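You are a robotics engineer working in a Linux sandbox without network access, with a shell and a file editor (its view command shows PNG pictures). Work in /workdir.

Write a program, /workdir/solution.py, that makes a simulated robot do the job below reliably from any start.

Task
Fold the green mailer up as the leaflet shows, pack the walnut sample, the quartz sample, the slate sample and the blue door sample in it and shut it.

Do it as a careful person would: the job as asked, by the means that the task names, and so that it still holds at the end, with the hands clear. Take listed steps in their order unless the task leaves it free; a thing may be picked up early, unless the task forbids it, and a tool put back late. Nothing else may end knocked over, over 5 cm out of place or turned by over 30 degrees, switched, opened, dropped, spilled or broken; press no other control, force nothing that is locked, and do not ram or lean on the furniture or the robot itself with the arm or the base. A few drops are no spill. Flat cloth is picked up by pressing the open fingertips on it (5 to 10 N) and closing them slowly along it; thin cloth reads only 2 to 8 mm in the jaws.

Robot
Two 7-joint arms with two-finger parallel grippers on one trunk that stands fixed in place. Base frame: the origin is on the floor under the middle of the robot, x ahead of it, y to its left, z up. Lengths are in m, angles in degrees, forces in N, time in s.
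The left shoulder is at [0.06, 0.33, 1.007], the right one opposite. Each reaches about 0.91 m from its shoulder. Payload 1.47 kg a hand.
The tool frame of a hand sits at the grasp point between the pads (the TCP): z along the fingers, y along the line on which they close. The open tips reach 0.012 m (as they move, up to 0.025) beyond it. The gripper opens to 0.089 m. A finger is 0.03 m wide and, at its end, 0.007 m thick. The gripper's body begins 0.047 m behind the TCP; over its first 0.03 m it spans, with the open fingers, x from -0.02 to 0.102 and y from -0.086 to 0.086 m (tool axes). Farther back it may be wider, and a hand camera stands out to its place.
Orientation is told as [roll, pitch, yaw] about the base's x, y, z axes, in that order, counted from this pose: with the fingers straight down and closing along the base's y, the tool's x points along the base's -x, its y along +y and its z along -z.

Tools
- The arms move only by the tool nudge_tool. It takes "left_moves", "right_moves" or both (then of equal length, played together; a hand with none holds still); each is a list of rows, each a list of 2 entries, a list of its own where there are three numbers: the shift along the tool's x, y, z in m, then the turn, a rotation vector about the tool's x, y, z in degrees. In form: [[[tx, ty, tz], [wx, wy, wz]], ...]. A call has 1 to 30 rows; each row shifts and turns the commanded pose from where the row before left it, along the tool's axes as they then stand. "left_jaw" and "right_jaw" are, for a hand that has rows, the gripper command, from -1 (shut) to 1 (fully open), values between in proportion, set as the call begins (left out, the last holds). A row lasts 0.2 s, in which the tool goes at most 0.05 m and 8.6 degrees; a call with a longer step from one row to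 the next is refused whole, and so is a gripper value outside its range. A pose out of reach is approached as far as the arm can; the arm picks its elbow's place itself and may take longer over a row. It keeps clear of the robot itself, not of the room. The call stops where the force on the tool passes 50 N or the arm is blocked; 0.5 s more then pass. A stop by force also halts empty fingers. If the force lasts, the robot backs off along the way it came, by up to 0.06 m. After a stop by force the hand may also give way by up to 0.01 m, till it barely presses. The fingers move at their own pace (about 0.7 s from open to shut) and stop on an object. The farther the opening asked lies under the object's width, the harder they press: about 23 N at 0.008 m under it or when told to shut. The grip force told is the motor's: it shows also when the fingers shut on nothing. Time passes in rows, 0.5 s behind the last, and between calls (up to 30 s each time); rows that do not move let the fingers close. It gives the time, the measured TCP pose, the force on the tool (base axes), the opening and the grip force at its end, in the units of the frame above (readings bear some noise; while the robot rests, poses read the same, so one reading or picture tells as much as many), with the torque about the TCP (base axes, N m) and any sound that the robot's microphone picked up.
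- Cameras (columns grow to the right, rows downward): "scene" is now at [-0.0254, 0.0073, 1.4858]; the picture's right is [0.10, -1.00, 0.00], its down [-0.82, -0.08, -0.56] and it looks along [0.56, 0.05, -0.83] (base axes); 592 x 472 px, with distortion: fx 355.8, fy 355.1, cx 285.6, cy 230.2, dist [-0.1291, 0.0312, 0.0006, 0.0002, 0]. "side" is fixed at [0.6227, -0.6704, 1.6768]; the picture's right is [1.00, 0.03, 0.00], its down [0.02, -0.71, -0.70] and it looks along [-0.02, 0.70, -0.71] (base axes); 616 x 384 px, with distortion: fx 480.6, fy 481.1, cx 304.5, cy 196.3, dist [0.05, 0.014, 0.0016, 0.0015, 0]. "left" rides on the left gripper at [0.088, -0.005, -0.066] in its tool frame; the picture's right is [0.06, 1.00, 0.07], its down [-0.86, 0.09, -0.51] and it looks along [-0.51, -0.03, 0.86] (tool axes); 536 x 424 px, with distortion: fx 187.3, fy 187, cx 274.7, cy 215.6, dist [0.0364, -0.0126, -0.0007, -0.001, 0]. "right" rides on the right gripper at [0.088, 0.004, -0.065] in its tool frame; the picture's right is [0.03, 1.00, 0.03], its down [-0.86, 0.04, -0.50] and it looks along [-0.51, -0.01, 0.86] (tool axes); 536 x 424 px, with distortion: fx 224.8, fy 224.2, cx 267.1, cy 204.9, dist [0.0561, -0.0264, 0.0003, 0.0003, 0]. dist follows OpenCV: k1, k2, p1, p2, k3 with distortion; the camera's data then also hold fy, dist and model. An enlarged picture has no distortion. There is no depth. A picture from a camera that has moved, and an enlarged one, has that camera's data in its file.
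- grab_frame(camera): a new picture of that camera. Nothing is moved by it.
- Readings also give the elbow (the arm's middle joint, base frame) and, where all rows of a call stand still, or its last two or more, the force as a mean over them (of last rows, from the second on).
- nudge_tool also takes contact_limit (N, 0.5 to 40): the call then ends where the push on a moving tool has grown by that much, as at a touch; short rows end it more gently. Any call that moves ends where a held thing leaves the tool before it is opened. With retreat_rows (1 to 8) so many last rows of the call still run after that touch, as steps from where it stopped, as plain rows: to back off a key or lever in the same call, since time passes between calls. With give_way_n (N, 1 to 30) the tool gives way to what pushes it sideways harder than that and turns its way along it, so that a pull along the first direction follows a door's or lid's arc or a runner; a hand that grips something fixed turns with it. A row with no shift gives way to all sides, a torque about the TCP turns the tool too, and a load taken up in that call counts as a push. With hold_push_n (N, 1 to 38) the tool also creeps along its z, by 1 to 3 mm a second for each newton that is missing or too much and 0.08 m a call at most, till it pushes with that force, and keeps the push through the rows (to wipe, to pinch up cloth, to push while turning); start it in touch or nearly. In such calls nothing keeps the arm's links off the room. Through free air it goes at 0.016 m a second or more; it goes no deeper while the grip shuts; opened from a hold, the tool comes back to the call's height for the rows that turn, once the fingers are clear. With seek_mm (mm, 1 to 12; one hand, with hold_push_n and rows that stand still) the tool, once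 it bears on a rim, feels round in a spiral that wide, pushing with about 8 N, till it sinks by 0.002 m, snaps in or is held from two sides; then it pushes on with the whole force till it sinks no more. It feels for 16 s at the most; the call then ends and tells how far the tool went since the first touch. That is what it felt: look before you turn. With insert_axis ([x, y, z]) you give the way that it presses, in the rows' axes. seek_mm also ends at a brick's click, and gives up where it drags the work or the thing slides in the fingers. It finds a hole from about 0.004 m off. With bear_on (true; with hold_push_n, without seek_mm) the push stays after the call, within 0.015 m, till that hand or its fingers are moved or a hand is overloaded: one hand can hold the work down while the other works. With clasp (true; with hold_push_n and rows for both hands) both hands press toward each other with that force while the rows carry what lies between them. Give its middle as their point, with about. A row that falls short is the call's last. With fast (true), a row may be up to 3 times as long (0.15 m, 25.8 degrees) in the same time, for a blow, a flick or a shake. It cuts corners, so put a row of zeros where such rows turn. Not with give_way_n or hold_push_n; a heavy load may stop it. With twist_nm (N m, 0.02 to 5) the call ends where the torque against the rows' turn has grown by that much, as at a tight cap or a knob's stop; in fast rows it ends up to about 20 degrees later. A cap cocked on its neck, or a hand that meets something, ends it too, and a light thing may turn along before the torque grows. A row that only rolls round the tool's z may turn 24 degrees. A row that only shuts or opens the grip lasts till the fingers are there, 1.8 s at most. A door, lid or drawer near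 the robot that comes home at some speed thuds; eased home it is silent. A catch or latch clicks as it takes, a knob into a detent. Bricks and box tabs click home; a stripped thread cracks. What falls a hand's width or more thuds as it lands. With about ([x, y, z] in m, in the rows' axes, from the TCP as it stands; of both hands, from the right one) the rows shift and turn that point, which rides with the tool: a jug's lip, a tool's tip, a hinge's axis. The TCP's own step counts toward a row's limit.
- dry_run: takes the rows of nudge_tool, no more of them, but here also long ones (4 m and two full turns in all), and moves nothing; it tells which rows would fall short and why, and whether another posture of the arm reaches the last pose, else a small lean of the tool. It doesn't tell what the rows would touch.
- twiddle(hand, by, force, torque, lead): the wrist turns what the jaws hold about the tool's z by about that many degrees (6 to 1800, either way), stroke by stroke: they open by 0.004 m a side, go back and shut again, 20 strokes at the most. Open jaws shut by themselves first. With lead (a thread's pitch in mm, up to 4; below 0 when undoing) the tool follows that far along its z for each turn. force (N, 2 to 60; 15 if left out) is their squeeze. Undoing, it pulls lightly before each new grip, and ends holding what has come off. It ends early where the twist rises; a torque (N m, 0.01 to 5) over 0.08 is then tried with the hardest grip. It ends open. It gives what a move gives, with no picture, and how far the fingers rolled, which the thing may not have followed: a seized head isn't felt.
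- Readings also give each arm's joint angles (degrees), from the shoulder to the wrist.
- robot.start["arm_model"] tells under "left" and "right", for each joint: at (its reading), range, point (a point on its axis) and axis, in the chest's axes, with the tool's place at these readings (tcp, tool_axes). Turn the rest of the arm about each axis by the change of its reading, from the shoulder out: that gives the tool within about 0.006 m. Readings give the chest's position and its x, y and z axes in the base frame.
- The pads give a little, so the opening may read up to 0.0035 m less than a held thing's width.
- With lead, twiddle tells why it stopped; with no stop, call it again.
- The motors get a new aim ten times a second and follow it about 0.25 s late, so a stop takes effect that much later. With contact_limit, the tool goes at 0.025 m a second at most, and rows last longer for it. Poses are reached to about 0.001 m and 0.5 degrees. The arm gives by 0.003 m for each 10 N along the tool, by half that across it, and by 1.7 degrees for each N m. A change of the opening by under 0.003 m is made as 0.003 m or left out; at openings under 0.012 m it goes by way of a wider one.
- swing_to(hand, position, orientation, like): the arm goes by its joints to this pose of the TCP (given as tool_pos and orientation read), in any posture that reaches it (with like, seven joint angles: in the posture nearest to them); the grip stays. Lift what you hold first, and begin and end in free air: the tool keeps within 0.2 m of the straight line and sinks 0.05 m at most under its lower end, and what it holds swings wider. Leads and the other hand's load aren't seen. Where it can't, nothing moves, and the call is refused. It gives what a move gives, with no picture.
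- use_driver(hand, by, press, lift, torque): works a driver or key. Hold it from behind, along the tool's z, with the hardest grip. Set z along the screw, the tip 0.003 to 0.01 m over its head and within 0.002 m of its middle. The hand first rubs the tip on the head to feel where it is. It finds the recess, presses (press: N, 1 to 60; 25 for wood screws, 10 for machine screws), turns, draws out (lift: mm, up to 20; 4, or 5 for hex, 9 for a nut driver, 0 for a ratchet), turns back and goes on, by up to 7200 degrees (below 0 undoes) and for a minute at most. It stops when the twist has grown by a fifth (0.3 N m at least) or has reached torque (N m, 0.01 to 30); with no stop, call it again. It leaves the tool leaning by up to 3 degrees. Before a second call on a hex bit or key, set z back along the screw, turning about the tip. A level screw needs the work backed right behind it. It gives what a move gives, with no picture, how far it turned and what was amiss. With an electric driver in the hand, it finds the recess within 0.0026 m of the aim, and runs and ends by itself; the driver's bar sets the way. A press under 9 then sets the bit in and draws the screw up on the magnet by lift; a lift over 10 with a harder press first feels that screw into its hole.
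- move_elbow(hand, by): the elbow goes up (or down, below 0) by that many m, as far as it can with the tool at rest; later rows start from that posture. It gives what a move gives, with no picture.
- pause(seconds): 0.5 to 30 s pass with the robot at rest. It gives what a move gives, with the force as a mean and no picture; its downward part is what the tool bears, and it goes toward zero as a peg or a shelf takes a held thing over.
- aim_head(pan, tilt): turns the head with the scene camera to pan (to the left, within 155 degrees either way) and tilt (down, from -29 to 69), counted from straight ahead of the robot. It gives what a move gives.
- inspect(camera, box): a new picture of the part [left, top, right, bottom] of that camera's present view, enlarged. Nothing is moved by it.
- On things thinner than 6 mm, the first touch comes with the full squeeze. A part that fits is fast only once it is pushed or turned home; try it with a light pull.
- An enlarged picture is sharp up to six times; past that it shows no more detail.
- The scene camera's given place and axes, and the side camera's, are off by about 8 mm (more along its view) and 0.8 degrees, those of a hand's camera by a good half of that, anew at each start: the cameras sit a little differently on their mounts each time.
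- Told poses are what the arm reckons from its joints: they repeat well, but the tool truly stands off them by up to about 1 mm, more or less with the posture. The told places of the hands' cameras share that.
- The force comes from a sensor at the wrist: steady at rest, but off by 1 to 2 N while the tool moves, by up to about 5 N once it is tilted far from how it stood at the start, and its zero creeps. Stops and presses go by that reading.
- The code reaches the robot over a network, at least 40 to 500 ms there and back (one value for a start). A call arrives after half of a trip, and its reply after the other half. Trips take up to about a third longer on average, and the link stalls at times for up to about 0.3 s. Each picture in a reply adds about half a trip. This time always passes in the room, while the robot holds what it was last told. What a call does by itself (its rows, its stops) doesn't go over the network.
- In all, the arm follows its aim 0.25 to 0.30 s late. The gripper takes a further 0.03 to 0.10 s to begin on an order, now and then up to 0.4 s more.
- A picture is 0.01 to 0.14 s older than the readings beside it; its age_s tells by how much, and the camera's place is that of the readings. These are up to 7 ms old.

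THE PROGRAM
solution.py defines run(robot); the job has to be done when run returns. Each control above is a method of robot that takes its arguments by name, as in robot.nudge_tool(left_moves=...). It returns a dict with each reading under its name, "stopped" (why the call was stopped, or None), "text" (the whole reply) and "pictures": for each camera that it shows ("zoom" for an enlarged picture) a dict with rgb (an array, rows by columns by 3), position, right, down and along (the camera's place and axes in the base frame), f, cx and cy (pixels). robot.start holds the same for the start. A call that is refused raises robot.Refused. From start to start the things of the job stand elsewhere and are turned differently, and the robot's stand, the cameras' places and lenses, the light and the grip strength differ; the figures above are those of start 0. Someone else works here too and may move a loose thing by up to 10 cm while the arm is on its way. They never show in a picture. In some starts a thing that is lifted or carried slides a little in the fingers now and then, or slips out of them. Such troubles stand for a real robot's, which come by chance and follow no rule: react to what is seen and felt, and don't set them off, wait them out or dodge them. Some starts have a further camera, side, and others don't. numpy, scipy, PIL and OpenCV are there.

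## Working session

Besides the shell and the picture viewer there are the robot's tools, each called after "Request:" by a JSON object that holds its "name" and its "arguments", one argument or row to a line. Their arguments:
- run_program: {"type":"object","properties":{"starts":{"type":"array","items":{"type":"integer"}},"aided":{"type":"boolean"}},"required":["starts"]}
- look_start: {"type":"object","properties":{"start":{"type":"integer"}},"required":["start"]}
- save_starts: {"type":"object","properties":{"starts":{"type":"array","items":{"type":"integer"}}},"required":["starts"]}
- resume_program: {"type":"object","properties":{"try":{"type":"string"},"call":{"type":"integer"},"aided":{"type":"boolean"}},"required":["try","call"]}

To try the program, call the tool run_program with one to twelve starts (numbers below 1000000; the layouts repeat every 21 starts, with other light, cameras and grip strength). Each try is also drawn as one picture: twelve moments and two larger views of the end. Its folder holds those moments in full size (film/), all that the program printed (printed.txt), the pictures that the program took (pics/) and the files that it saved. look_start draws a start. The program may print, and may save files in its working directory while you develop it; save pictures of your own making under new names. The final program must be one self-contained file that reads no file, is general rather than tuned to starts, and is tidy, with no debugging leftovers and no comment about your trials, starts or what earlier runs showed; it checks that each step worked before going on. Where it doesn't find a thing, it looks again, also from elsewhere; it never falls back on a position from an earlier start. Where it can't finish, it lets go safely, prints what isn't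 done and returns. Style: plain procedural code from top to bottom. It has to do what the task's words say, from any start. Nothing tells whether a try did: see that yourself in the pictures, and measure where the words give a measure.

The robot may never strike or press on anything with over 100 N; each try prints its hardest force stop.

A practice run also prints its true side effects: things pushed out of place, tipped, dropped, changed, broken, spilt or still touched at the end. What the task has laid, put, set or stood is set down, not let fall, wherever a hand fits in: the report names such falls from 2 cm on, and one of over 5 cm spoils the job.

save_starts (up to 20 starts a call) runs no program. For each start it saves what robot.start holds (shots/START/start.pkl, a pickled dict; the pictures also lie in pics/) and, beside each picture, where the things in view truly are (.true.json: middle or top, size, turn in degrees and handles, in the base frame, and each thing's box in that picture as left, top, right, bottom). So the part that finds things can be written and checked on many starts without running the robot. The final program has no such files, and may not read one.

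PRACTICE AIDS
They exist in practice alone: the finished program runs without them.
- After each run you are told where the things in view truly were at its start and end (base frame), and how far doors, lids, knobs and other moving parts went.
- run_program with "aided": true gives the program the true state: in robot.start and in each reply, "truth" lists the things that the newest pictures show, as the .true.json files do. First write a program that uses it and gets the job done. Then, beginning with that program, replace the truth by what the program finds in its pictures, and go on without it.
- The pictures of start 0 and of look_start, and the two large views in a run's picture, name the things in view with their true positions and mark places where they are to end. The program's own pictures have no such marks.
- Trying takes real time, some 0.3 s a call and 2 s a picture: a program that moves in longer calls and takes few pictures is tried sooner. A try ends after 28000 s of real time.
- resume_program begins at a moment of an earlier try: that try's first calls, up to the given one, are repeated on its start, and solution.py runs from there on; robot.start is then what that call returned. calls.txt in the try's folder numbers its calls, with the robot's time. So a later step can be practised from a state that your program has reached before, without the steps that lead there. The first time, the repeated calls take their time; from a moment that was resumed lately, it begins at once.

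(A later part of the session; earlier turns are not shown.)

```bash
cd /workdir && cat dev/core.py dev/dbg.py dev/model.py dev/main.py rs sm lg
```

```text
import cv2
import numpy as np
from scipy import ndimage
from scipy.spatial.transform import Rotation

HANDS = ("left", "right")
SIDE = {"left": -1, "right": 1}
OTHER = {"left": "right", "right": "left"}
SHUT = dict.fromkeys(HANDS, 0)
DOWN = np.diag([-1.0, 1.0, -1.0])
UP = np.array([0.0, 0.0, 1.0])
TIP = 24.5
G = {}


class Unfinished(Exception):
    """The job can't go on."""


class Hindered(Exception):
    """A step met something unplanned and has to begin again."""


def unit(a):
    a = np.asarray(a, float)
    return a / np.linalg.norm(a)


def rot(axis, degrees):
    x, y, z = unit(axis)
    k = np.array([[0, -z, y], [z, 0, -x], [-y, x, 0]])
    a = np.radians(degrees)
    return np.eye(3) + np.sin(a) * k + (1 - np.cos(a)) * k @ k


def sin(degrees):
    return np.sin(np.radians(degrees))


def cos(degrees):
    return np.cos(np.radians(degrees))


def wrap(degrees, period=360):
    return (degrees + period / 2) % period - period / 2


def tool(heading, pitch=0.0, roll=0.0):
    """Fingers down, camera toward heading; the body leans toward the camera by pitch and to its left by roll."""
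    return rot(UP, heading) @ rot([0, 1, 0], pitch) @ rot([1, 0, 0], -roll) @ np.diag([1.0, -1.0, -1.0])


def at(u, v, z, axes):
    """A fingertip pose given in the mailer's frame."""
    turn = rot(UP, G["yaw"])
    return G["origin"] + turn @ np.array([u, v, z], float), turn @ axes


def local(point):
    return rot(UP, -G["yaw"]) @ (point - G["origin"])


def measured(hand):
    axes = Rotation.from_euler("xyz", G["reply"][hand + "_orientation"], degrees=True).as_matrix() @ DOWN
    return 1000 * np.array(G["reply"][hand + "_tool_pos"]) + TIP * axes[:, 2], axes


def force(hand):
    return np.array(G["reply"][hand + "_ft_force"], float)


def shifted(hand, by):
    point, axes = G["aim"][hand]
    return point + np.asarray(by, float), axes


def move(paths, step=35.0, turn=8.0, jaws=None, wait=0, **options):
    """Takes each hand's fingertip through its list of poses. True if the move was stopped."""
    paths = {h: p if isinstance(p, list) else [p] for h, p in paths.items()}
    poses = {h: [G["aim"][h]] for h in paths}
    for i in range(max(len(p) for p in paths.values())):
        legs = {}
        for h, path in paths.items():
            (a, first), (b, last) = poses[h][-1], path[min(i, len(path) - 1)]
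            legs[h] = a, first, b - a, Rotation.from_matrix(first.T @ last).as_rotvec()
        rows = max(max(np.linalg.norm(d) / step, np.degrees(np.linalg.norm(w)) / turn) for _, _, d, w in legs.values())
        rows = max(1, int(np.ceil(rows - 1e-6)))
        for h, (a, first, d, w) in legs.items():
            poses[h] += [(a + d * k / rows, first @ Rotation.from_rotvec(w * k / rows).as_matrix()) for k in range(1, rows + 1)]
    for h in poses:
        poses[h] += poses[h][-1:] * wait
    for begin in range(0, len(poses[h]) - 1, 30):
        args = dict(options)
        for h in poses:
            part = [(p - TIP * axes[:, 2], axes) for p, axes in poses[h][begin:begin + 31]]
            args[h + "_moves"] = [[(ra.T @ (b - a) / 1000).tolist(), Rotation.from_matrix(ra.T @ rb).as_rotvec(degrees=True).tolist()]
                                  for (a, ra), (b, rb) in zip(part, part[1:])]
            if jaws and h in jaws:
                args[h + "_jaw"] = float(np.clip(jaws[h] / 44.4 - 1, -1, 1))
            G["aim"][h] = poses[h][begin:begin + 31][-1]
        G["reply"] = G["robot"].nudge_tool(**args)
        if G["reply"]["stopped"] or "out of reach" in G["reply"]["text"]:
            G["aim"] = {h: measured(h) for h in HANDS}
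            return True
    return False


def go(paths, **options):
    """A move that nothing should stop."""
    if move(paths, **options):
        raise Hindered(G["reply"]["stopped"] or "a pose is out of reach")


def opening(hand):
    return 1000 * G["reply"][hand + "_width"]


def pause(seconds):
    G["reply"] = G["robot"].pause(seconds=seconds)


def swing(hand, pose, like):
    point, axes = pose
    G["reply"] = G["robot"].swing_to(hand=hand, position=((point - TIP * axes[:, 2]) / 1000).tolist(), like=[float(q) for q in like],
                                     orientation=Rotation.from_matrix(axes @ DOWN).as_euler("xyz", degrees=True).tolist())
    G["aim"][hand] = measured(hand) if G["reply"]["stopped"] else pose


def begin(robot):
    G.clear()
    G.update(robot=robot, reply=robot.start, lens={}, folds={}, origin=np.array([550.0, 0.0, 740.0]), yaw=-90.0)
    G["mount"] = {name: np.zeros(6) for name in ("scene", *HANDS)}
    G["aim"] = {h: measured(h) for h in HANDS}

# ---- debugging helpers
import pickle, traceback
np.set_printoptions(precision=1, suppress=True, linewidth=200)
LOG = open('log.txt', 'w')
SHORT = {'left ': 'L', 'right ': 'R', 'inner wall': 'in', 'wall top': 'top', 'outer wall': 'out', 'back ear': 'be', 'front ear': 'fe', 'lid wing': 'wg', 'back wall': 'B', 'front wall': 'F', 'tuck flap': 'T', 'wing':'wg','tuck':'T','back':'B','front':'F'}
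def log(*a): print(*a, file=LOG, flush=True)
def short(k):
    for a, b in SHORT.items(): k = k.replace(a, b)
    return k
def truth():
    t = G['robot'].truth
    if isinstance(t, dict): t = t['things']
    return {x['name'].replace('green mailer ', ''): x for x in (t or [])}
PIV = {'left inner wall': (-163.1, 0), 'left wall top': (-156.1, 0), 'left outer wall': (-98.3, 0), 'right inner wall': (163.1, 0), 'right wall top': (156.1, 0), 'right outer wall': (98.3, 0), 'back wall': (0, 51.4), 'front wall': (0, -51.4), 'lid': (0, 109.5)}
def truepose():
    T = truth(); m = T.get('green mailer')
    if not m: return None
    A = [(0, 0)]; B = [m['centre'][:2]]
    flat = all(abs(v['now']) < 3 for v in T.values() if 'now' in v)
    for k, p in PIV.items():
        if k in T and (flat or 'outer' in k or k in ('back wall', 'front wall')): A.append(p); B.append(T[k]['pivot'][:2])
    A = np.array(A, float); B = 1000 * np.array(B); a = A - A.mean(0); b = B - B.mean(0)
    y = np.degrees(np.arctan2((a[:, 0] * b[:, 1] - a[:, 1] * b[:, 0]).sum(), (a * b).sum())) if len(A) > 2 else m['yaw']
    y = m['yaw'] + np.clip(wrap(y - m['yaw']), -0.5, 0.5)
    c = B.mean(0) - rot(UP, y)[:2, :2] @ A.mean(0)
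    return np.array([c[0], c[1], 1000 * m['centre'][2] - 1.5]), y, m['tilt']
def angles():
    o = [f"{short(k)}={v['now']:.0f}" for k, v in sorted(truth().items()) if 'now' in v and abs(v['now']) > 1.9 and not (G.get('quiet') and short(k)[-2:] in ('fe','be','in','ut','op','B','F') and 84 < v['now'] < 96)]
    t = truepose()
    if t: o.append(f"|{fmt(local(t[0]),1)},{wrap(t[1]-G['yaw']):.1f}" + (f" tilt {t[2]:g}" if t[2] else ''))
    return ' '.join(o)
def fmt(a, d=0): return ','.join(f'{x:.{d}f}' for x in a)
def truesamples(): return {n: t for n, t in truth().items() if n.endswith('sample') and 'goal' not in n and 'centre' in t}
def state(): return {k: v for k, v in G.items() if k not in ('robot', 'reply', 'lens')} | {'lens': {n: slim(p) for n, p in G['lens'].items()}}
def slim(p): return {k: (v.astype(np.uint8) if k == 'rgb' else v) for k, v in p.items() if k not in ('green', 'tones')}
def keep(tag, pics):
    s = state(); s['lens'] = {n: dict(p, rgb=np.zeros(p['rgb'].shape[:2] + (0,))) for n, p in s['lens'].items()}
    pickle.dump(dict(G=s, pics=[slim(p) for p in pics], truth=truth()), open(f"{G['robot'].n:04d}_{tag}.pkl", 'wb'))
def note(tag, *a):
    o = [f"#{G['robot'].n}", tag]
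    if tag == 'locate':
        keep(tag, [a[0]]); o += [f'{a[1]:.2f}', fmt(G['origin']), f"{G['yaw']:.1f}"] + [f"{short(c)}:{G['folds'][c]:.0f}" for c in a[2]] + [angles()]
    elif tag == 'sample':
        keep(tag, [a[0]]); o += [a[0]['name'], f'{a[1]:.2f}', fmt(a[2][:2]), a[3]]; S = truesamples()
        if S:
            n = min(S, key=lambda n: np.linalg.norm(1000 * np.array(S[n]['centre'][:2]) - a[2][:2])); o += [n[0], fmt(1000 * np.array(S[n]['centre'][:2]) - a[2][:2]), f"{wrap(S[n]['yaw']-a[3],180):.0f}"]
    elif tag == 'table':
        keep(tag, [a[0]]); o += [f"edge {G['edge']:.0f} {G['square']:.1f} ends {fmt(G['ends'])} leaf {a[1]:.2f} {fmt(table_place(G['leaflet'][0])[:2])} {G['leaflet'][1]:.0f}"]
    elif tag == 'calibrate':
        keep(tag, a[0]); o += [f"{a[1]:.2f}", angles()] + [fmt(m, 1) for m in G['mount'].values()]
    elif a and all(isinstance(h, str) and h in HANDS for h in a):
        for h in a:
            p, R = measured(h); Rm = rot(UP, -G['yaw'])
            o += [h[0], fmt(local(p), 1), 'e', fmt(Rm @ (p - G['aim'][h][0]), 1), 'F', fmt(Rm @ force(h), 1)]
            w = G['reply'][h + '_width'] * 1000
            if w > 1: o += [f'w{w:.1f}']
        o.append(angles())
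    else: o += [fmt(x) if isinstance(x, np.ndarray) else ' '.join(f'{y:.0f}' if isinstance(y, float) else str(y) for y in x) if isinstance(x, tuple) else f'{x:.1f}' if isinstance(x, float) else x for x in a] + ([] if a else [angles()])
    log(*o)
class Spy:
    def __init__(s, robot, n=0): s.r = robot; s.start = robot.start; s.Refused = robot.Refused; s.n = n; s.truth = robot.start.get('truth')
    def __getattr__(s, k):
        f = getattr(s.r, k)
        def g(**kw):
            s.n += 1
            try: r = f(**kw)
            except s.Refused as e: log(f'   [{s.n} {k}] REFUSED', str(e)[:200]); raise
            s.truth = r.get('truth') or s.truth
            warn = [l[:170] for l in r['text'].split('\n') if not l.startswith(('time_s', 'left_', 'right_', 'chest', 'head', 'left joints', 'right joints')) and 'times;' not in l and 'as was asked' not in l and not l.startswith('stops so far') and l.strip()]
            if warn and k not in ('inspect', 'grab_frame'): log(f'   [{s.n} {k}]', *warn)
            return r
        return g
def restore(robot, file, n):
    begin(Spy(robot, n)); s = pickle.load(open(file, 'rb'))['G']; G.update(s); G['aim'] = {h: measured(h) for h in HANDS}
def J(h): log('   q', h, fmt(G['reply'][h + '_joint angles']))


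def mirrored(points):
    return points + [(-u, v) for u, v in points[::-1]]


CARD = 3.0
# Panel: parent, a point of its crease, the way it folds, and its outline on the flat blank.
PANELS = {
    "base": (None, None, None, mirrored([(98.3, -51.4), (98.3, 51.4)])),
    "front": ("base", (0, -51.4), (-1, 0), mirrored([(4, -98), (9, -102), (11, -108.5), (95, -108.5), (95, -51.4)])),
    "back": ("base", (0, 51.4), (1, 0), mirrored([(95, 51.4), (95, 109.5)])),
    "lid": ("back", (0, 109.5), (1, 0), mirrored([(87, 109.5), (87, 209.2)])),
    "tuck": ("lid", (0, 209.2), (1, 0), mirrored([(81, 209.2), (81, 238.5), (78, 249.5), (70, 257.5), (59, 260.5)])),
}
for name, s in SIDE.items():
    for part, parent, u, outline in (
            (" outer", "base", 98.3, [(98.3, -53), (156.1, -53), (156.1, 53), (98.3, 53)]),
            (" top", name + " outer", 156.1, [(156.1, -49.3), (163.1, -49.3), (163.1, 49.3), (156.1, 49.3)]),
            (" inner", name + " top", 163.1, [(163.1, -49.3), (219.4, -46), (219.4, 46), (163.1, 49.3)]),
            (" front ear", "front", 95, [(95, -107.5), (116, -106), (140, -92), (140, -59), (136, -55), (95, -55)]),
            (" back ear", "back", 95, [(95, 55), (136, 55), (140, 59), (140, 92), (116, 106), (95, 107.5)]),
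            (" wing", "lid", 87, [(87, 112.5), (95, 114), (105, 121), (115, 129), (125, 140), (136, 155), (136, 185), (87, 202)])):
        PANELS[name + part] = parent, (s * u, 0), (0, -s), [(s * a, b) for a, b in outline[::s]]


def panel_pose(name, folds):
    """Rotation and shift that take a panel from the flat blank to where the given folds put it."""
    parent, point, axis, _ = PANELS[name]
    if parent is None:
        return np.eye(3), np.zeros(3)
    outer, shift = panel_pose(parent, folds)
    turn, point = rot([*axis, 0], folds.get(name, 0)), np.array([*point, CARD / 2])
    return outer @ turn, shift + outer @ (point - turn @ point)


def within(outline, points):
    inside = np.zeros(points.shape[:-1], bool)
    x, y = points[..., 0], points[..., 1]
    for (a, b), (c, d) in zip(outline, outline[1:] + outline[:1]):
        if b != d:
            inside ^= ((b > y) != (d > y)) & (x < a + (y - b) * (c - a) / (d - b))
    return inside


FINGERS = np.array([(x, s * np.interp(d, [0, 2, 7, 8, 40, 49, 56], [4.8, 6.4, 6.8, 13, 13, 21.5, 33]), -d)
                    for d in range(57) for x in (-15, -7, 0, 7, 15) for s in (-1, 0, 1)])


def against(name, folds, u, v, axes, gap=0.0, inner=False):
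    """The pose at which the shut fingers, their tip level with (u, v) of the blank, touch a panel's outer or inner face."""
    turn, shift = panel_pose(name, folds)
    points = FINGERS @ (turn.T @ axes).T + [u, v, 0]
    depths = points[within(PANELS[name][3], points), 2]
    depth = CARD + gap - depths.min() if inner else -gap - depths.max()
    return at(*(turn @ [u, v, depth] + shift), axes)


def lowest(axes):
    """How far the shut fingers reach below their tip's middle."""
    return -(FINGERS @ axes[2]).min()


SAMPLE = (60, 40, 16)
TABLE_WIDTH = 1300
LEAFLET_WIDTH, LEAFLET_LEAN = 412, 30
MIDDLE = (0, 35)
ON_EDGE = (60, 16, 40)
CLEAR = 0.35
CARRY = 24
ARM = 636
# Concave corners of the blank, for the left and the right fingertip, between which it can neither slip nor turn.
CAGES = [((-s * 150, -72), (s * u, v))[::order] for u, v in ((150, 72), (93, 221)) for s in (1, -1) for order in (1, -1)]


# ---------------------------------------------------------------- the job

def back_off():
    """Lets go and takes both hands up and out of the way."""
    move({h: measured(h) for h in HANDS}, jaws={h: opening(h) + 18 for h in HANDS if opening(h) > 1}, wait=3)
    for hand in HANDS:
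        point, axes = G["aim"][hand] = measured(hand)
        if point[2] < G["origin"][2] + 220:
            out = point - 70 * axes[:, 2] + 10 * UP
            move({hand: (out, axes)}, step=10)
            move({hand: (np.array([out[0] - 30, out[1], G["origin"][2] + 260]), axes)}, step=20)
    rest(*HANDS)


def untangle():
    """Brings an arm whose elbow or wrist has wandered back to its usual posture."""
    for hand in HANDS:
        joints = np.abs(G["reply"][hand + "_joint angles"])
        if joints[2] > 70 or joints[4] > 100:
            log("untangle"); J(hand)
            reach(hand, aside(hand))
            J(hand)


def work(what, creases, step, *args):
    """Does a step until its check holds, three times at most."""
    for _ in range(3):
        try:
            log("==", what, G["robot"].n, G["reply"]["time_s"]); keep("state", [])
            untangle()
            if G["folds"].get("front", 0) > 72 and not at_spot():
                bring_to_spot()
            if step(*args):
                return
        except Hindered as e:
            log("HINDERED", e)
            back_off()
            locate(*creases)
    raise Unfinished("could not " + what)


STEPS = [("raise the back wall", ["back"], start_back),
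         ("fold the front wall", ["front"], fold_front),
         ("fold the back wall", ["back"], finish_back),
         ("fold the left ears", ["back"], fold_ears, "left"),
         ("fold the right ears", ["back"], fold_ears, "right"),
         ("lock the right side", ["right outer"], roll_side, "right"),
         ("lock the left side", ["left outer"], roll_side, "left"),
         ("pack the samples", [], pack),
         ("fold the tuck", ["tuck"], crease_tuck),
         ("fold the left wing", ["left wing"], crease_wing, "left"),
         ("fold the right wing", ["right wing"], crease_wing, "right"),
         ("shut the lid", ["lid"], shut_lid)]


def run(robot):
    try:
        if RESUME:
            restore(robot, *RESUME[:2])
        else:
            begin(Spy(robot))
            lay_out()
        for i, step in enumerate(STEPS):
            G["quiet"] = i > 6
            if not RESUME or RESUME[2] <= i < RESUME[3]:
                work(*step)
        rest(*HANDS)
        log("DONE", G["reply"]["time_s"])
    except Exception:
        log(traceback.format_exc())
RESUME = None
#!/bin/bash
# rs RUN CALL FIRST END  -> builds solution.py for resume;  rs -> builds for a full run
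cd /workdir; ./mk.sh model see prep fold main
if [ -n "$1" ]; then echo "RESUME = ('/workdir/runs/$1/$(printf %04d $2)_state.pkl', $2, $3, $4)" >> solution.py; ls runs/$1/$(printf %04d $2)_state.pkl; fi
#!/usr/bin/env python3
# sm RUN [RUN..]: short summary of runs
import sys,glob,re
for r in sys.argv[1:]:
  for d in sorted(glob.glob(f'/workdir/runs/{r}*')):
    L=open(d+'/log.txt').read().replace('; the commanded pose is now the measured one','').split('\n'); print('#####',d.split('/')[-1]); o=[]
    for l in L:
        if l.startswith('=='): w=l.split(); o.append(''.join(x[0] for x in w[1:-3] if x!='the')+w[-3][:4]+'@'+w[-2])
        elif 'heard: click' in l and len(l)<40: o.append('click')
        elif ' park ' in l: o.append('park')
        elif l.startswith('untangle'): o.append('untangle')
        elif l.startswith(('   [','HIND','DONE','<run','  File')) and 'in work' not in l and 'in run' not in l or 'Error' in l or ' later ' in l or 'Refused' in l: o.append('\n   '+l.strip()[:190]+'\n')
    print(' '.join(o).replace('\n \n','\n').strip())
#!/bin/bash
# lg RUN_startK [from-pattern] [width]
cd /workdir; d=$(ls -d runs/*$1 | tail -1); echo $d; sed -n "/${2:-.}/,/${4:-DONE}/p" $d/log.txt | sed 's/np.float64//g; s/; the commanded pose is now the measured one//' | cut -c1-${3:-230}
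```

```bash
cd /workdir && ./lg 055_start7 "lock the right" 250 "pack"
```

```text
runs/055_start7
== lock the right side 224 548.9
#227 pinch l -45.4,-51.5,35.1 e -0.4,-0.1,0.1 F 0.1,-0.3,0.0 w2.7 B=79 F=90 Lbe=78 Lfe=83 Rfe=81 |-0.5,0.3,0.3,-0.4
#230 straight B=86 F=90 Lbe=78 Lfe=83 Rfe=81 |0.5,1.3,0.3,-0.4
#234 lift r 80.4,-20.6,72.5 e 0.4,-0.6,1.8 F 0.3,-0.3,2.9 F=90 Lbe=78 Lfe=83 Rbe=89 Rfe=89 Rin=12 Rout=89 Rtop=60 |-0.5,1.9,0.3,0.1
#235 top r 77.7,-19.5,58.2 e -2.6,0.5,17.0 F 2.8,-10.4,27.6 F=90 Lbe=78 Lfe=83 Rbe=98 Rfe=90 Rin=13 Rout=90 Rtop=89 |-0.5,1.9,0.3,0.1
#236 in r 74.4,-17.5,59.3 e 5.4,2.5,13.3 F 11.1,-8.0,23.5 F=90 Lbe=78 Lfe=83 Rbe=99 Rfe=110 Rin=9 Rout=91 Rtop=92 |-0.5,1.9,0.3,0.1
#238 push r 76.8,-22.6,18.9 e -7.2,-2.6,1.7 F -9.2,-1.8,1.2 B=85 F=89 Lbe=78 Lfe=83 Rbe=90 Rfe=90 Rin=109 Rout=90 Rtop=71 |1.4,1.4,0.3,-0.7
   [239 nudge_tool] heard: click
#239 drag r 76.8,-21.5,14.4 e -10.2,-1.5,6.2 F -10.9,-1.3,6.4 B=88 F=89 Lbe=78 Lfe=83 Rbe=89 Rfe=89 Rin=99 Rout=90 Rtop=81 |1.4,1.4,0.3,-0.7
#241 up r 53.4,-20.2,76.9 e 0.4,-0.2,0.9 F 0.4,-0.3,0.4 F=90 Lbe=78 Lfe=83 Rbe=89 Rfe=89 Rin=98 Rout=90 Rtop=82 |1.3,1.2,0.3,-0.5
green 0.0 [222.3 112.9]
#243 press r 95.5,-19.9,60.4 e -1.5,0.1,17.4 F 5.5,-13.9,31.7 F=90 Lbe=78 Lfe=83 Rbe=90 Rfe=90 Rin=85 Rout=90 Rtop=94 |1.1,1.9,0.3,-0.5
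green 0.0 [222.5 112.9]
#251 locate 0.98 579,-17,745 -90.7 Lbe=78 Lfe=83 Rfe=89 Rout=90 Rtop=94 |-0.4,-0.2,0.3,0.1
== lock the left side 251 626.9
#254 pinch r 45.0,-50.9,36.6 e 0.0,0.5,1.6 F 0.3,-0.1,0.5 w2.7 B=88 F=90 Lfe=83 Rbe=89 Rfe=89 Rin=85 Rout=90 Rtop=94 |-0.0,1.1,0.3,0.0
#258 lift l -79.8,-20.5,72.0 e 0.2,-0.5,1.2 F 0.6,-0.8,2.5 F=90 Lfe=89 Lin=12 Lout=89 Ltop=62 Rfe=89 Rin=85 Rout=90 Rtop=94 |-0.5,1.4,0.3,-0.2
#259 top l -78.7,-19.4,56.8 e 1.6,0.6,15.7 F -3.0,-9.6,25.9 F=90 Lbe=89 Lfe=89 Lin=7 Lout=88 Ltop=100 Rfe=89 Rin=85 Rout=90 Rtop=94 |-0.4,1.6,0.3,-0.5
#260 in l -67.0,-18.0,52.2 e 2.0,2.0,6.2 F 1.6,1.0,8.0 F=90 Lbe=89 Lfe=89 Lin=30 Lout=90 Ltop=99 Rfe=89 Rin=85 Rout=90 Rtop=94 |-0.4,1.6,0.3,-0.5
#262 push l -74.3,-23.0,19.2 e 9.8,-3.0,2.0 F 12.3,-2.5,0.8 F=90 Lbe=89 Lfe=89 Lin=104 Lout=90 Ltop=71 Rfe=89 Rin=85 Rout=90 Rtop=94 |-3.1,1.1,1.3,0.4 tilt 1
#263 drag l -76.6,-20.6,14.7 e 10.4,-0.6,6.5 F 12.0,-1.6,7.0 F=90 Lbe=90 Lfe=90 Lin=108 Lout=90 Ltop=70 Rfe=89 Rin=85 Rout=90 Rtop=94 |-2.9,1.3,0.3,0.4
#265 up l -52.9,-20.3,76.9 e 0.1,-0.3,0.9 F 0.2,-0.1,0.0 F=90 Lfe=90 Lin=109 Lout=90 Ltop=70 Rfe=89 Rin=85 Rout=90 Rtop=94 |-2.9,1.3,0.3,0.4
green 0.0 [342.7 135.9]
#267 press l -96.1,-17.8,62.8 e 0.9,2.2,19.8 F -5.5,-11.6,30.2 F=90 Lbe=90 Lfe=90 Lin=108 Lout=90 Ltop=70 Rfe=89 Rin=85 Rout=90 Rtop=94 |-2.1,2.6,0.3,0.1
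green 0.0 [342.7 136.2]
#275 locate 0.96 580,-18,745 -91.0 Lfe=90 Lin=107 Lout=90 Ltop=70 Rfe=89 Rin=85 Rout=90 Rtop=94 |-0.3,-0.4,0.3,0.1
== pack the samples 275 693.0
```

```bash
cd /workdir && for s in 1 3 11 13; do ./lg 055_start$s "lock the right" 190 "pack" | grep -E "^==| top | in | push | drag | press |heard|stop|straight" | sed 's/F=90 //; s/Rfe=89 Rin=85 Rout=90 Rtop=94//' | head -24; done; ./lg 054_start18 "lock the right" 190 "pack" | grep -E "^==| top | in | push | drag | press |heard|stop|straight"| sed 's/F=90 //; s/Rfe=89 Rin=85 Rout=90 Rtop=94//'
```

```text
== lock the right side 224 504.2
#230 straight B=86 Lbe=81 Lfe=83 Rfe=80 |-0.5,0.6,0.4,-0.3
#235 top r 77.1,-19.6,57.5 e -3.2,0.4,16.3 F 1.1,-10.0,27.0 Lbe=81 Lfe=83 Rbe=98 Rfe=90 Rin=16 Rout=90 Rtop=86 |-0.9,1.0,0.4,-0.1
#236 in r 73.2,-16.9,59.1 e 4.2,3.1,13.1 F 7.3,-5.3,22.1 Lbe=81 Lfe=83 Rbe=99 Rfe=107 Rin=11 Rout=91 Rtop=89 |-0.9,1.8,0.4,-0.1
#238 push r 75.1,-23.4,16.9 e -8.9,-3.4,-0.3 F -13.1,-0.3,-1.0 B=84 F=89 Lbe=81 Lfe=83 Rbe=90 Rfe=90 Rin=109 Rout=90 Rtop=71 |0.4,0.1,0.4,-1.3
#239 drag r 75.3,-21.6,13.4 e -11.7,-1.6,5.2 F -14.0,-1.7,6.3 B=84 F=89 Lbe=81 Lfe=83 Rbe=89 Rfe=89 Rin=102 Rout=90 Rtop=78 |0.4,0.5,0.4,-1.1
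   [240 nudge_tool] heard: click
#243 press r 95.6,-18.0,59.4 e -1.4,2.0,16.4 F 4.5,-10.9,27.0 Lbe=81 Lfe=83 Rbe=90 Rfe=90 Rin=85 Rout=90 Rtop=94 |-0.3,1.5,0.4,-0.4
== lock the left side 251 574.9
#259 top l -76.7,-17.8,55.4 e 3.6,2.2,14.2 F -0.5,-5.4,22.1 Lbe=89 Lfe=89 Lin=12 Lout=88 Ltop=100  |-1.2,2.4,0.4,-0.1
#260 in l -67.1,-18.4,50.5 e 1.9,1.6,4.5 F 1.9,1.4,5.5 Lbe=89 Lfe=89 Lin=30 Lout=88 Ltop=99  |-1.5,2.4,0.4,-0.1
#262 push l -73.3,-22.0,19.6 e 10.7,-2.0,2.4 F 12.7,-2.0,1.9 Lbe=89 Lfe=89 Lin=94 Lout=89 Ltop=76  |-4.7,1.9,0.4,0.7 tilt 1
#263 drag l -73.5,-20.1,16.4 e 13.6,-0.1,8.2 F 14.8,-2.9,9.4 F=89 Lbe=89 Lfe=89 Lin=96 Lout=89 Ltop=75  |-4.7,1.9,0.4,0.7
== lock the left side 272 627.6
#279 top l -75.5,-18.7,56.1 e 4.8,1.3,14.9 F -1.2,-8.1,23.9 Lbe=89 Lfe=89 Lin=74 Lout=73 Ltop=46  |0.3,2.1,0.4,0.1
#280 in l -67.9,-15.4,57.4 e 1.1,4.6,11.4 F -2.9,0.7,14.9 Lbe=91 Lfe=91 Lin=72 Lout=73 Ltop=48  |0.3,2.3,0.4,0.1
#282 push l -57.7,-18.5,32.1 e 26.3,1.5,14.9 F 24.3,-0.1,14.3 Lbe=89 Lfe=89 Lin=126 Lout=87 Ltop=14  |-6.3,-2.0,0.4,1.9
#283 drag l -78.0,-20.2,11.1 e 9.0,-0.2,2.9 F 7.1,1.6,1.9 Lbe=90 Lfe=90 Lin=117 Lout=90 Ltop=62  |-3.3,-2.0,0.4,1.9
== lock the left side 292 678.4
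#299 top l -73.1,-17.6,58.3 e 7.1,2.4,17.2 F -1.3,-7.8,26.1 Lbe=101 Lfe=102 Lin=101 Lout=67 Ltop=18  |0.2,2.7,0.4,-0.2
#300 in l -68.6,-15.5,58.6 e 0.4,4.5,12.6 F -5.4,-1.3,16.8 Lbe=106 Lfe=105 Lin=91 Lout=67 Ltop=28  |0.4,3.0,0.4,0.2
   [301 nudge_tool] stopped in row 7 (left hand): the force on the tool passed its limit at 58 N (the readings are from after the stop)
HINDERED stopped in row 7 (left hand): the force on the tool passed its limit at 58 N (the readings are from after the stop)
  File "solution.py", line 1620, in run
== lock the right side 190 386.1
#196 straight B=85 Lbe=78 Lfe=82 Rfe=80 |1.1,1.6,0.1,0.1
#201 top r 78.1,-18.0,58.4 e -2.1,2.0,17.3 F 2.4,-7.5,27.8 F=89 Lbe=78 Lfe=82 Rbe=90 Rfe=90 Rin=21 Rout=90 Rtop=85 |0.4,2.4,0.1,-0.1
#202 in r 67.5,-17.1,52.9 e -1.5,2.9,6.9 F -2.6,1.3,8.5 Lbe=78 Lfe=82 Rbe=90 Rfe=90 Rin=37 Rout=90 Rtop=94 |0.3,2.6,0.1,0.1
#204 push r 76.9,-22.2,17.8 e -7.1,-2.2,0.6 F -9.3,-2.2,1.4 B=85 F=89 Lbe=78 Lfe=82 Rbe=90 Rfe=90 Rin=109 Rout=90 Rtop=71 |1.7,1.1,0.1,-0.6
   [205 nudge_tool] heard: click
#205 drag r 77.1,-20.8,13.3 e -10.0,-0.8,5.1 F -12.5,-1.5,5.9 B=88 F=89 Lbe=78 Lfe=82 Rbe=89 Rfe=89 Rin=99 Rout=90 Rtop=81 |1.7,1.1,0.1,-0.6
#209 press r 95.2,-19.2,60.1 e -1.8,0.8,17.1 F 4.3,-12.3,29.8 Lbe=78 Lfe=82 Rbe=90 Rfe=90 Rin=85 Rout=90 Rtop=94 |1.5,1.6,0.1,-0.4
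== lock the left side 217 450.1
#225 top l -79.0,-19.7,57.0 e 1.3,0.3,15.9 F -3.1,-8.8,24.9 F=91 Lbe=89 Lfe=89 Lin=5 Lout=89 Ltop=98  |0.8,2.2,0.1,-0.3
#226 in l -67.8,-16.7,55.3 e 1.2,3.3,9.3 F -0.0,1.1,12.5 F=91 Lbe=90 Lfe=90 Lin=15 Lout=90 Ltop=100  |0.8,2.2,0.1,-0.3
#228 push l -73.2,-24.1,19.3 e 10.8,-4.1,2.1 F 12.8,-1.9,2.3 Lbe=89 Lfe=89 Lin=103 Lout=90 Ltop=71  |-1.9,1.4,0.1,0.6 tilt 1
#229 drag l -74.0,-22.1,16.3 e 13.0,-2.1,8.1 F 14.5,-2.4,8.1 Lbe=89 Lfe=89 Lin=105 Lout=90 Ltop=70  |-1.6,1.4,0.1,0.6
#233 press l -95.8,-19.0,62.1 e 1.2,1.0,19.1 F -6.3,-12.2,29.4 Lbe=90 Lfe=90 Lin=107 Lout=90 Ltop=70  |-1.3,2.2,0.1,0.3
== pack the samples 241 504.4
== lock the right side 204 471.9
#210 straight B=86 Lbe=80 Lfe=82 Rfe=82 |-0.4,1.3,0.2,-0.1
#215 top r 76.4,-19.4,57.9 e -3.9,0.6,16.7 F 2.2,-11.7,29.7 Lbe=80 Lfe=82 Rbe=98 Rfe=90 Rin=13 Rout=90 Rtop=88 |-0.4,1.5,0.2,-0.0
#216 in r 67.5,-15.4,57.0 e -1.5,4.6,11.0 F 1.0,-0.2,17.1 Lbe=80 Lfe=82 Rbe=98 Rfe=108 Rin=21 Rout=91 Rtop=91 |-0.4,1.5,0.2,-0.0
#218 push r 75.7,-21.5,17.9 e -8.3,-1.5,0.7 F -11.6,-1.2,-0.9 B=84 F=89 Lbe=80 Lfe=82 Rbe=90 Rfe=90 Rin=109 Rout=90 Rtop=71 |0.6,1.1,0.2,-0.9
   [219 nudge_tool] heard: click
#219 drag r 75.9,-20.2,13.8 e -11.1,-0.2,5.6 F -13.6,-1.6,5.3 B=87 F=89 Lbe=80 Lfe=82 Rbe=89 Rfe=89 Rin=100 Rout=90 Rtop=80 |0.6,1.1,0.2,-0.9
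#223 press r 94.5,-18.1,60.3 e -2.5,1.9,17.3 F 6.1,-11.2,29.3 Lbe=80 Lfe=82 Rbe=90 Rfe=90 Rin=85 Rout=90 Rtop=94 |0.1,2.0,0.2,-0.3
== lock the left side 231 545.4
#239 top l -76.9,-18.3,55.6 e 3.3,1.7,14.5 F -1.7,-7.1,24.0 Lbe=89 Lfe=89 Lin=8 Lout=88 Ltop=100  |-0.5,1.7,0.2,-0.0
#240 in l -66.8,-18.9,49.3 e 2.2,1.1,3.3 F 1.6,-0.2,4.5 Lbe=89 Lfe=89 Lin=36 Lout=88 Ltop=98  |-0.4,1.9,0.2,-0.3
#242 push l -72.7,-22.2,19.7 e 11.3,-2.2,2.5 F 13.4,-2.9,1.4 Lbe=89 Lfe=89 Lin=99 Lout=89 Ltop=74  |-2.9,0.9,0.2,0.9
#243 drag l -73.2,-20.0,16.1 e 13.9,-0.0,7.9 F 15.4,-2.9,9.1 Lbe=89 Lfe=89 Lin=101 Lout=89 Ltop=72  |-2.9,0.9,0.2,0.9
#247 press l -94.7,-18.9,61.8 e 2.3,1.1,18.8 F -6.8,-13.5,33.2 Lbe=90 Lfe=90 Lin=100 Lout=90 Ltop=72  |-2.6,1.4,0.2,0.6
== pack the samples 255 605.5
== lock the right side 218 446.5
#224 straight B=85 Lbe=79 Lfe=82 Rfe=81 |0.6,1.4,-0.4,-0.3
#229 top r 76.0,-18.9,57.1 e -4.3,1.1,16.0 F 1.7,-9.7,25.4 Lbe=79 Lfe=82 Rbe=98 Rfe=90 Rin=13 Rout=90 Rtop=89 |-0.5,2.1,-0.4,-0.0
#230 in r 67.6,-15.8,55.8 e -1.4,4.2,9.8 F 0.4,-0.2,11.9 Lbe=79 Lfe=82 Rbe=96 Rfe=91 Rin=26 Rout=90 Rtop=92 |-0.5,2.1,-0.4,-0.0
#232 push r 76.6,-21.8,18.3 e -7.5,-1.8,1.1 F -9.4,-2.3,1.3 B=85 F=89 Lbe=79 Lfe=82 Rbe=90 Rfe=90 Rin=109 Rout=90 Rtop=71 |1.1,1.6,-0.4,-0.8
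   [233 nudge_tool] heard: click
#233 drag r 76.5,-20.4,14.3 e -10.5,-0.4,6.1 F -11.2,-1.6,5.9 B=88 F=89 Lbe=79 Lfe=82 Rbe=89 Rfe=89 Rin=100 Rout=90 Rtop=81 |1.1,1.6,-0.4,-0.8
#237 press r 94.6,-18.6,60.1 e -2.4,1.4,17.1 F 4.7,-11.6,27.4 Lbe=79 Lfe=82 Rbe=90 Rfe=90 Rin=85 Rout=90 Rtop=94 |0.8,2.6,-0.4,-0.3
== lock the left side 245 510.6
#253 top l -77.7,-18.9,56.2 e 2.5,1.1,15.1 F -2.4,-9.5,25.5 Lbe=89 Lfe=89 Lin=7 Lout=88 Ltop=100  |0.3,2.7,-0.4,-0.1
#254 in l -67.0,-18.1,50.2 e 2.0,1.9,4.2 F 1.4,0.8,5.8 Lbe=89 Lfe=89 Lin=35 Lout=89 Ltop=98  |0.3,2.7,-0.4,-0.1
#256 push l -73.5,-22.2,18.7 e 10.5,-2.2,1.5 F 11.9,-2.4,1.6 Lbe=89 Lfe=89 Lin=102 Lout=89 Ltop=72  |-2.2,2.0,-0.4,0.7
#257 drag l -73.9,-20.3,15.3 e 13.1,-0.3,7.1 F 13.0,-3.0,8.1 Lbe=89 Lfe=89 Lin=104 Lout=90 Ltop=71  |-2.2,2.0,-0.4,0.7
#261 press l -94.2,-17.4,62.6 e 2.8,2.6,19.6 F -5.0,-12.5,31.9 Lbe=90 Lfe=90 Lin=104 Lout=90 Ltop=71  |-0.7,3.5,-0.4,-0.1
== pack the samples 269 563.8
== lock the right side 213 443.7
#219 straight B=84 Lbe=78 Lfe=81 Lwg=7 Rfe=81 |-0.4,-0.6,-0.5,-0.0
#224 top r 76.6,-18.2,56.8 e -3.7,1.8,15.7 F 1.1,-7.4,29.2 Lbe=78 Lfe=81 Rbe=90 Rfe=90 Rin=32 Rout=90 Rtop=87 |-0.5,-0.2,-0.5,0.1
#225 in r 67.3,-20.1,48.1 e -1.7,-0.1,2.1 F -2.4,0.8,3.7 Lbe=78 Lfe=81 Rbe=89 Rfe=90 Rin=52 Rout=90 Rtop=92 |-0.5,-0.2,-0.5,0.1
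#227 push r 76.3,-23.3,14.8 e -7.7,-3.3,-0.4 F -12.3,-1.2,-1.6 B=84 Lbe=78 Lfe=81 Rbe=90 Rfe=90 Rin=109 Rout=90 Rtop=71 |0.6,-0.5,-0.5,-1.0
#228 drag r 76.4,-22.0,11.5 e -10.7,-2.0,4.3 F -13.8,-2.3,6.0 B=84 Lbe=78 Lfe=81 Rbe=89 Rfe=89 Rin=102 Rout=90 Rtop=79 |0.6,-0.5,-0.5,-1.0
   [229 nudge_tool] heard: click
#232 press r 95.0,-19.4,59.9 e -2.0,0.6,16.9 F 4.6,-12.1,30.7 Lbe=78 Lfe=81 Rbe=90 Rfe=90 Rin=85 Rout=90 Rtop=94 |0.5,-0.0,-0.5,-0.7
== lock the left side 240 507.3
#248 top l -78.1,-19.9,56.1 e 2.2,0.1,15.0 F -2.0,-9.1,26.8 Lbe=89 Lfe=89 Lin=7 Lout=88 Ltop=100  |-0.6,0.8,-0.5,-0.2
#249 in l -67.9,-19.4,49.9 e 1.1,0.6,3.9 F 2.1,1.2,5.9 Lbe=89 Lfe=89 Lin=37 Lout=88 Ltop=98  |-0.6,1.0,-0.5,-0.2
#251 push l -77.1,-23.0,15.8 e 6.9,-3.0,0.6 F 9.3,-2.7,1.3 Lbe=90 Lfe=90 Lin=109 Lout=90 Ltop=70  |-3.0,0.3,-0.5,0.7
   [252 nudge_tool] heard: click
#252 drag l -78.0,-21.5,11.1 e 9.0,-1.5,3.9 F 11.1,-1.8,5.4 Lbe=89 Lfe=89 Lin=100 Lout=90 Ltop=80  |-2.6,0.3,-0.5,0.7
#256 press l -95.4,-19.3,60.4 e 1.6,0.7,17.4 F -6.1,-11.2,31.2 Lbe=90 Lfe=90 Lin=85 Lout=90 Ltop=94  |-2.3,0.5,-0.5,0.6
```

```bash
cd /workdir && ./lg 055_start0 "lock the right" 200 "pack" | grep -vE "^green| up " | head -24; grep -n "def shows_green" -A14 dev/*.py | cut -d- -f3- | head -30
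```

```text
runs/055_start0
== lock the right side 230 492.4
#233 pinch l -45.4,-52.0,35.9 e -0.4,-0.6,0.9 F 0.1,-0.5,0.2 w2.8 B=78 F=90 Lbe=79 Lfe=80 Rfe=84 |1.5,-0.6,0.8,-0.1
#236 straight B=86 F=91 Lbe=79 Lfe=80 Rfe=84 |1.8,0.4,0.8,-0.1
#240 lift r 79.6,-19.6,72.5 e -0.4,0.4,1.8 F 0.2,-0.4,2.0 F=90 Lbe=79 Lfe=80 Rbe=90 Rfe=90 Rin=11 Rout=90 Rtop=62 |1.7,1.6,0.8,-0.0
#241 top r 76.6,-19.3,57.1 e -3.7,0.7,15.9 F 1.4,-8.8,24.9 F=90 Lbe=79 Lfe=80 Rbe=96 Rfe=90 Rin=9 Rout=90 Rtop=93 |1.7,1.6,0.8,-0.0
#242 in r 67.3,-18.4,50.7 e -1.7,1.6,4.7 F -1.1,1.4,5.5 F=90 Lbe=79 Lfe=80 Rbe=92 Rfe=89 Rin=32 Rout=89 Rtop=98 |1.7,1.6,0.8,-0.0
#244 push r 73.7,-22.3,19.7 e -10.3,-2.3,2.5 F -12.4,-1.1,1.0 B=86 F=90 Lbe=79 Lfe=80 Rbe=89 Rfe=89 Rin=98 Rout=89 Rtop=74 |3.7,1.0,0.8,-1.2
#245 drag r 74.1,-20.8,17.2 e -12.9,-0.8,9.0 F -14.0,-1.9,9.0 B=86 F=90 Lbe=79 Lfe=80 Rbe=89 Rfe=89 Rin=100 Rout=89 Rtop=73 |3.7,1.2,0.8,-0.9
#249 press r 89.9,-19.4,60.3 e -7.1,0.6,17.3 F -1.0,-10.3,25.4 F=90 Lbe=79 Lfe=80 Rbe=99 Rfe=87 Rin=85 Rout=58 Rtop=35 |3.3,1.6,0.8,-0.6
#257 locate 0.81 576,31,744 -91.3 Lfe=80 Rfe=84 Rin=59 Rout=50 Rtop=52 |1.4,-0.4,0.8,0.1
== lock the right side 257 561.3
#260 pinch l -45.3,-52.2,35.5 e -0.3,-0.8,0.5 F -0.1,-0.2,0.0 w2.8 B=84 F=90 Lbe=79 Lfe=80 Rfe=86 |1.3,-0.8,0.8,-0.2
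#263 straight B=86 F=91 Lbe=79 Lfe=80 Rfe=87 |2.1,0.3,0.8,-0.5
#266 lift r 78.8,-19.8,63.4 e -2.2,0.2,3.7 F 1.6,-0.9,4.2 F=90 Lbe=79 Lfe=80 Rbe=90 Rfe=90 Rin=58 Rout=90 Rtop=76 |1.8,1.2,0.8,-0.1
#267 top r 73.1,-19.8,55.9 e -7.2,0.2,14.7 F -2.0,-7.7,22.2 F=90 Lbe=79 Lfe=80 Rbe=99 Rfe=88 Rin=73 Rout=74 Rtop=46 |1.7,1.4,0.8,0.1
#268 in r 63.9,-19.7,56.1 e -5.1,0.3,10.1 F -1.8,-4.2,13.4 F=90 Lbe=79 Lfe=80 Rbe=120 Rfe=89 Rin=71 Rout=83 Rtop=47 |1.7,1.7,0.8,0.1
#270 push r 60.7,-17.4,34.0 e -23.3,2.6,16.8 F -22.3,2.7,16.0 B=92 F=89 Lbe=79 Lfe=80 Rbe=89 Rfe=89 Rin=122 Rwg=6 Rout=87 Rtop=19 |6.5,-0.6,0.8,-1.4
#271 drag r 79.6,-21.1,10.8 e -7.4,-1.1,2.6 F -6.6,0.2,1.5 B=90 F=90 Lbe=79 Lfe=80 Rbe=90 Rfe=90 Rin=113 Rout=90 Rtop=67 |4.4,-1.2,0.8,-1.6
#280 locate 0.79 577,30,744 -91.5 Lfe=80 Rfe=84 Rin=69 Rwg=2 Rout=51 Rtop=47 |1.1,-0.2,0.8,0.1
== lock the right side 280 621.8
#283 pinch l -45.2,-52.2,35.1 e -0.2,-0.8,0.1 F 0.1,-0.1,0.0 w2.8 B=84 F=90 Lbe=79 Lfe=80 Rfe=86 |1.2,-0.2,0.8,0.3
#286 straight B=86 F=91 Lbe=79 Lfe=80 Rfe=87 |1.7,0.4,0.8,-0.1
#289 lift r 79.1,-18.9,64.2 e -1.9,1.1,4.4 F 2.0,-0.6,3.6 F=90 Lbe=79 Lfe=80 Rbe=90 Rfe=90 Rin=68 Rwg=5 Rout=90 Rtop=70 |1.4,1.4,0.8,0.1
dev/see.py:67:def shows_green(pic, points):
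    keep("green", [pic]); log("green", read(green(pic), project(pic, points[None])).mean().round(2), project(pic, points).mean(0))
    return read(green(pic), project(pic, points[None])).mean() > 0.4


def tones(pic):
    """Brightness and two colour differences, all on a log scale."""
    if "tones" not in pic:
        r, g, b = np.moveaxis(np.log(cv2.GaussianBlur(pic["rgb"], (0, 0), 0.7) + 25), 2, 0)
        pic["tones"] = np.dstack([(r + g + b) / 3, 1.5 * (r - g), 1.5 * (g - b)])
    return pic["tones"]


# ---------------------------------------------------------------- finding the mailer
```

```bash
cd /workdir && ls runs | tail -14; d=$(ls -d runs/053*|head -1); sed -n '/^def roll_side/,/^# ----/p' $d/solution.py | sed -n '20,52p'; ./lg $(basename $d) "lock the right" 170 "pack" | grep -vE "^green| up |pinch" | sed 's/F=90 //; s/Lbe=7. Lfe=8. //' | head -20
```

```text
051_start1
051_start13
051_start18
051_start3
051_start5
052_start18
053_start18
054_start18
055_start0
055_start1
055_start11
055_start13
055_start3
055_start7
        go({hand: [edge(1, 270, 60, 42), edge(1, 261, 4, 42)], holder: [steady(holder, 45, 25), steady(holder, 45, 25, tilt=9)]},
           step=20, turn=4, jaws={hand: 0}, wait=1)
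        go({hand: edge(1, 218, 4, 42)}, step=15)
        go({holder: [steady(holder, 45, 25), pressing]}, turn=3, wait=1)
        lift = (10, 5, 42), (20, 7, 42), (35, 8, 40), (50, 8, 35), (65, 8, 25), (80, 8, 15), (90, 10, 10), (90, 20, 10)
        go({hand: [under(*key) for key in lift] + [edge(1, 96, 80, 10), edge(1, 95, 70, 3)]}, step=10)
    else:
        go({hand: [edge(1, 270, 60, 40), edge(1, 225, 4, 40)], holder: pressing}, step=20, jaws={hand: 0})
        lift = (170, 23), (135, 27), (112, 42), (102, 48), (102, 60), (98, 68), (85, 74), (80, 75)
        go({hand: [edge(-1, *key, 40) for key in lift] + [edge(1, 99, 58, 20), edge(1, 96, 59, 3)]}, step=6, turn=4)
    note("lift", hand)
    go({hand: [edge(1, 95, 60, -11), edge(1, 95, 42, -11)]}, step=3, turn=3, wait=12)
    note("top", hand)
    go({hand: [edge(1, 90, 44, -6), edge(1, 84, 45)]}, step=1, wait=3)
    note("in", hand)
    go({hand: [edge(1, *key) for key in ((70, 38), (70, 22), (75, 14), (84, 13, -3))]}, step=8)
    braced = shifted(holder, rot(UP, G["yaw"]) @ [-s * 8, 0, 0])
    go({hand: [edge(1, 92, 15, -3), edge(1, 101, 20, -3)], holder: braced}, step=3, wait=5)
    note("push", hand)
    go({hand: [edge(1, 98, 16, -3), edge(1, 88, 10, -3)], holder: [braced, pressing]}, step=2)
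    above = at(s * 97, -18, 74, sided(hand, 0))
    go({hand: [edge(1, 75, 18), edge(1, 75, 74), above]}, wait=3)
    note("up", hand)
    seated = False
    if not shows_green(grab(hand), beside) and move({hand: shifted(hand, [0, 0, -20])}, step=3, contact_limit=2):
        go({hand: shifted(hand, [0, 0, -20])}, step=3, wait=6)
        note("press", hand)
        seated = local(measured(hand)[0])[2] < 63
        go({hand: above}, wait=3)
        seated &= not shows_green(grab(hand), beside)
    go({hand: [at(s * 97, -18, 100, sided(hand, 0)), aside(hand)]})
    leave_front(holder, 45, 25)
    G["folds"].update(zip(creases, (89.5, 94, 85.4) if seated else (40, 50, 66)))
runs/053_start18
== lock the right side 213 443.7
#220 lift r 78.9,-20.4,71.5 e -1.1,-0.4,0.8 F -0.6,-0.6,2.4 Rbe=89 Rfe=89 Rin=17 Rout=89 Rtop=59 |-0.2,0.0,-0.5,-0.2
#221 top r 75.0,-19.9,58.3 e -5.3,0.1,19.2 F 1.1,-12.3,33.3 Rbe=100 Rfe=90 Rin=25 Rout=90 Rtop=77 |0.1,0.0,-0.5,-0.0
#222 in r 67.2,-18.7,48.3 e -1.8,1.3,3.3 F -2.5,0.7,4.7 Rbe=89 Rfe=89 Rin=70 Rout=88 Rtop=74 |0.1,0.0,-0.5,-0.0
#224 push r 77.2,-24.1,17.9 e -8.8,-4.1,-1.3 F -13.1,-0.7,-4.0 B=80 Rbe=90 Rfe=90 Rin=113 Rout=90 Rtop=67 |2.0,-1.1,3.5,-1.1 tilt 2
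#233 locate 0.94 529,1,745 -90.0 Lfe=81 Lwg=7 Rfe=81 Rin=64 Rout=41 Rtop=44 |0.3,-2.0,-0.5,-0.0
== lock the right side 233 489.9
#239 lift r 80.2,-18.7,64.2 e -0.8,1.3,4.4 F 3.3,-1.2,6.5 Rbe=94 Rfe=90 Rin=64 Rout=90 Rtop=62 |0.3,-0.9,-0.5,-0.0
#240 top r 69.9,-20.1,56.3 e -10.4,-0.1,17.1 F -3.5,-9.4,27.7 Rbe=101 Rfe=89 Rin=80 Rout=84 Rtop=37 |0.3,-0.9,-0.5,-0.0
#241 in r 62.0,-18.7,55.9 e -7.0,1.3,10.9 F -2.7,-3.3,15.1 Rbe=113 Rfe=90 Rin=84 Rout=90 Rtop=36 |0.4,-0.7,-0.5,-0.3
#243 push r 76.7,-22.4,18.4 e -9.3,-2.4,-0.8 F -11.9,-0.5,-4.2 B=82 Rbe=90 Rfe=90 Rin=112 Rout=90 Rtop=68 |1.3,-0.6,2.5,-1.4 tilt 1
#248 press r 85.5,-17.3,60.8 e -9.5,1.3,15.5 F -5.9,-8.3,24.5 F=89 Rbe=103 Rfe=87 Rin=86 Rout=60 Rtop=33 |0.6,0.6,-0.5,-0.3
#256 locate 0.81 531,2,745 -90.0 Lfe=81 Lwg=7 Rfe=82 Rin=66 Rout=48 Rtop=40 |0.2,-1.3,-0.5,0.0
== lock the right side 256 542.4
#262 lift r 82.0,-17.5,64.1 e 0.9,2.5,4.3 F 3.0,1.0,5.4 F=91 Rbe=93 Rfe=90 Rin=65 Rout=90 Rtop=61 |-0.2,0.8,-0.5,-0.0
#263 top r 77.7,-16.0,58.8 e -2.6,4.0,19.7 F 5.0,-8.2,33.8 Rbe=97 Rfe=92 Rin=52 Rout=91 Rtop=76 |-0.2,1.0,-0.5,0.3
#264 in r 68.4,-19.4,46.5 e -0.6,0.6,1.5 F -2.6,0.2,0.8 Rbe=89 Rfe=89 Rin=95 Rout=88 Rtop=56 |-0.2,1.5,-0.5,-0.0
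#266 push r 77.0,-21.6,19.0 e -9.0,-1.6,-0.2 F -13.1,-0.8,-3.8 B=81 Rbe=90 Rfe=90 Rin=114 Rout=90 Rtop=66 |1.8,1.1,3.5,-0.9 tilt 2
#271 press r 88.0,-16.0,61.1 e -9.2,1.1,15.9 F -4.9,-9.3,26.2 F=89 Rbe=100 Rfe=87 Rin=85 Rout=61 Rtop=32 |0.9,2.3,-0.5,-0.3
```

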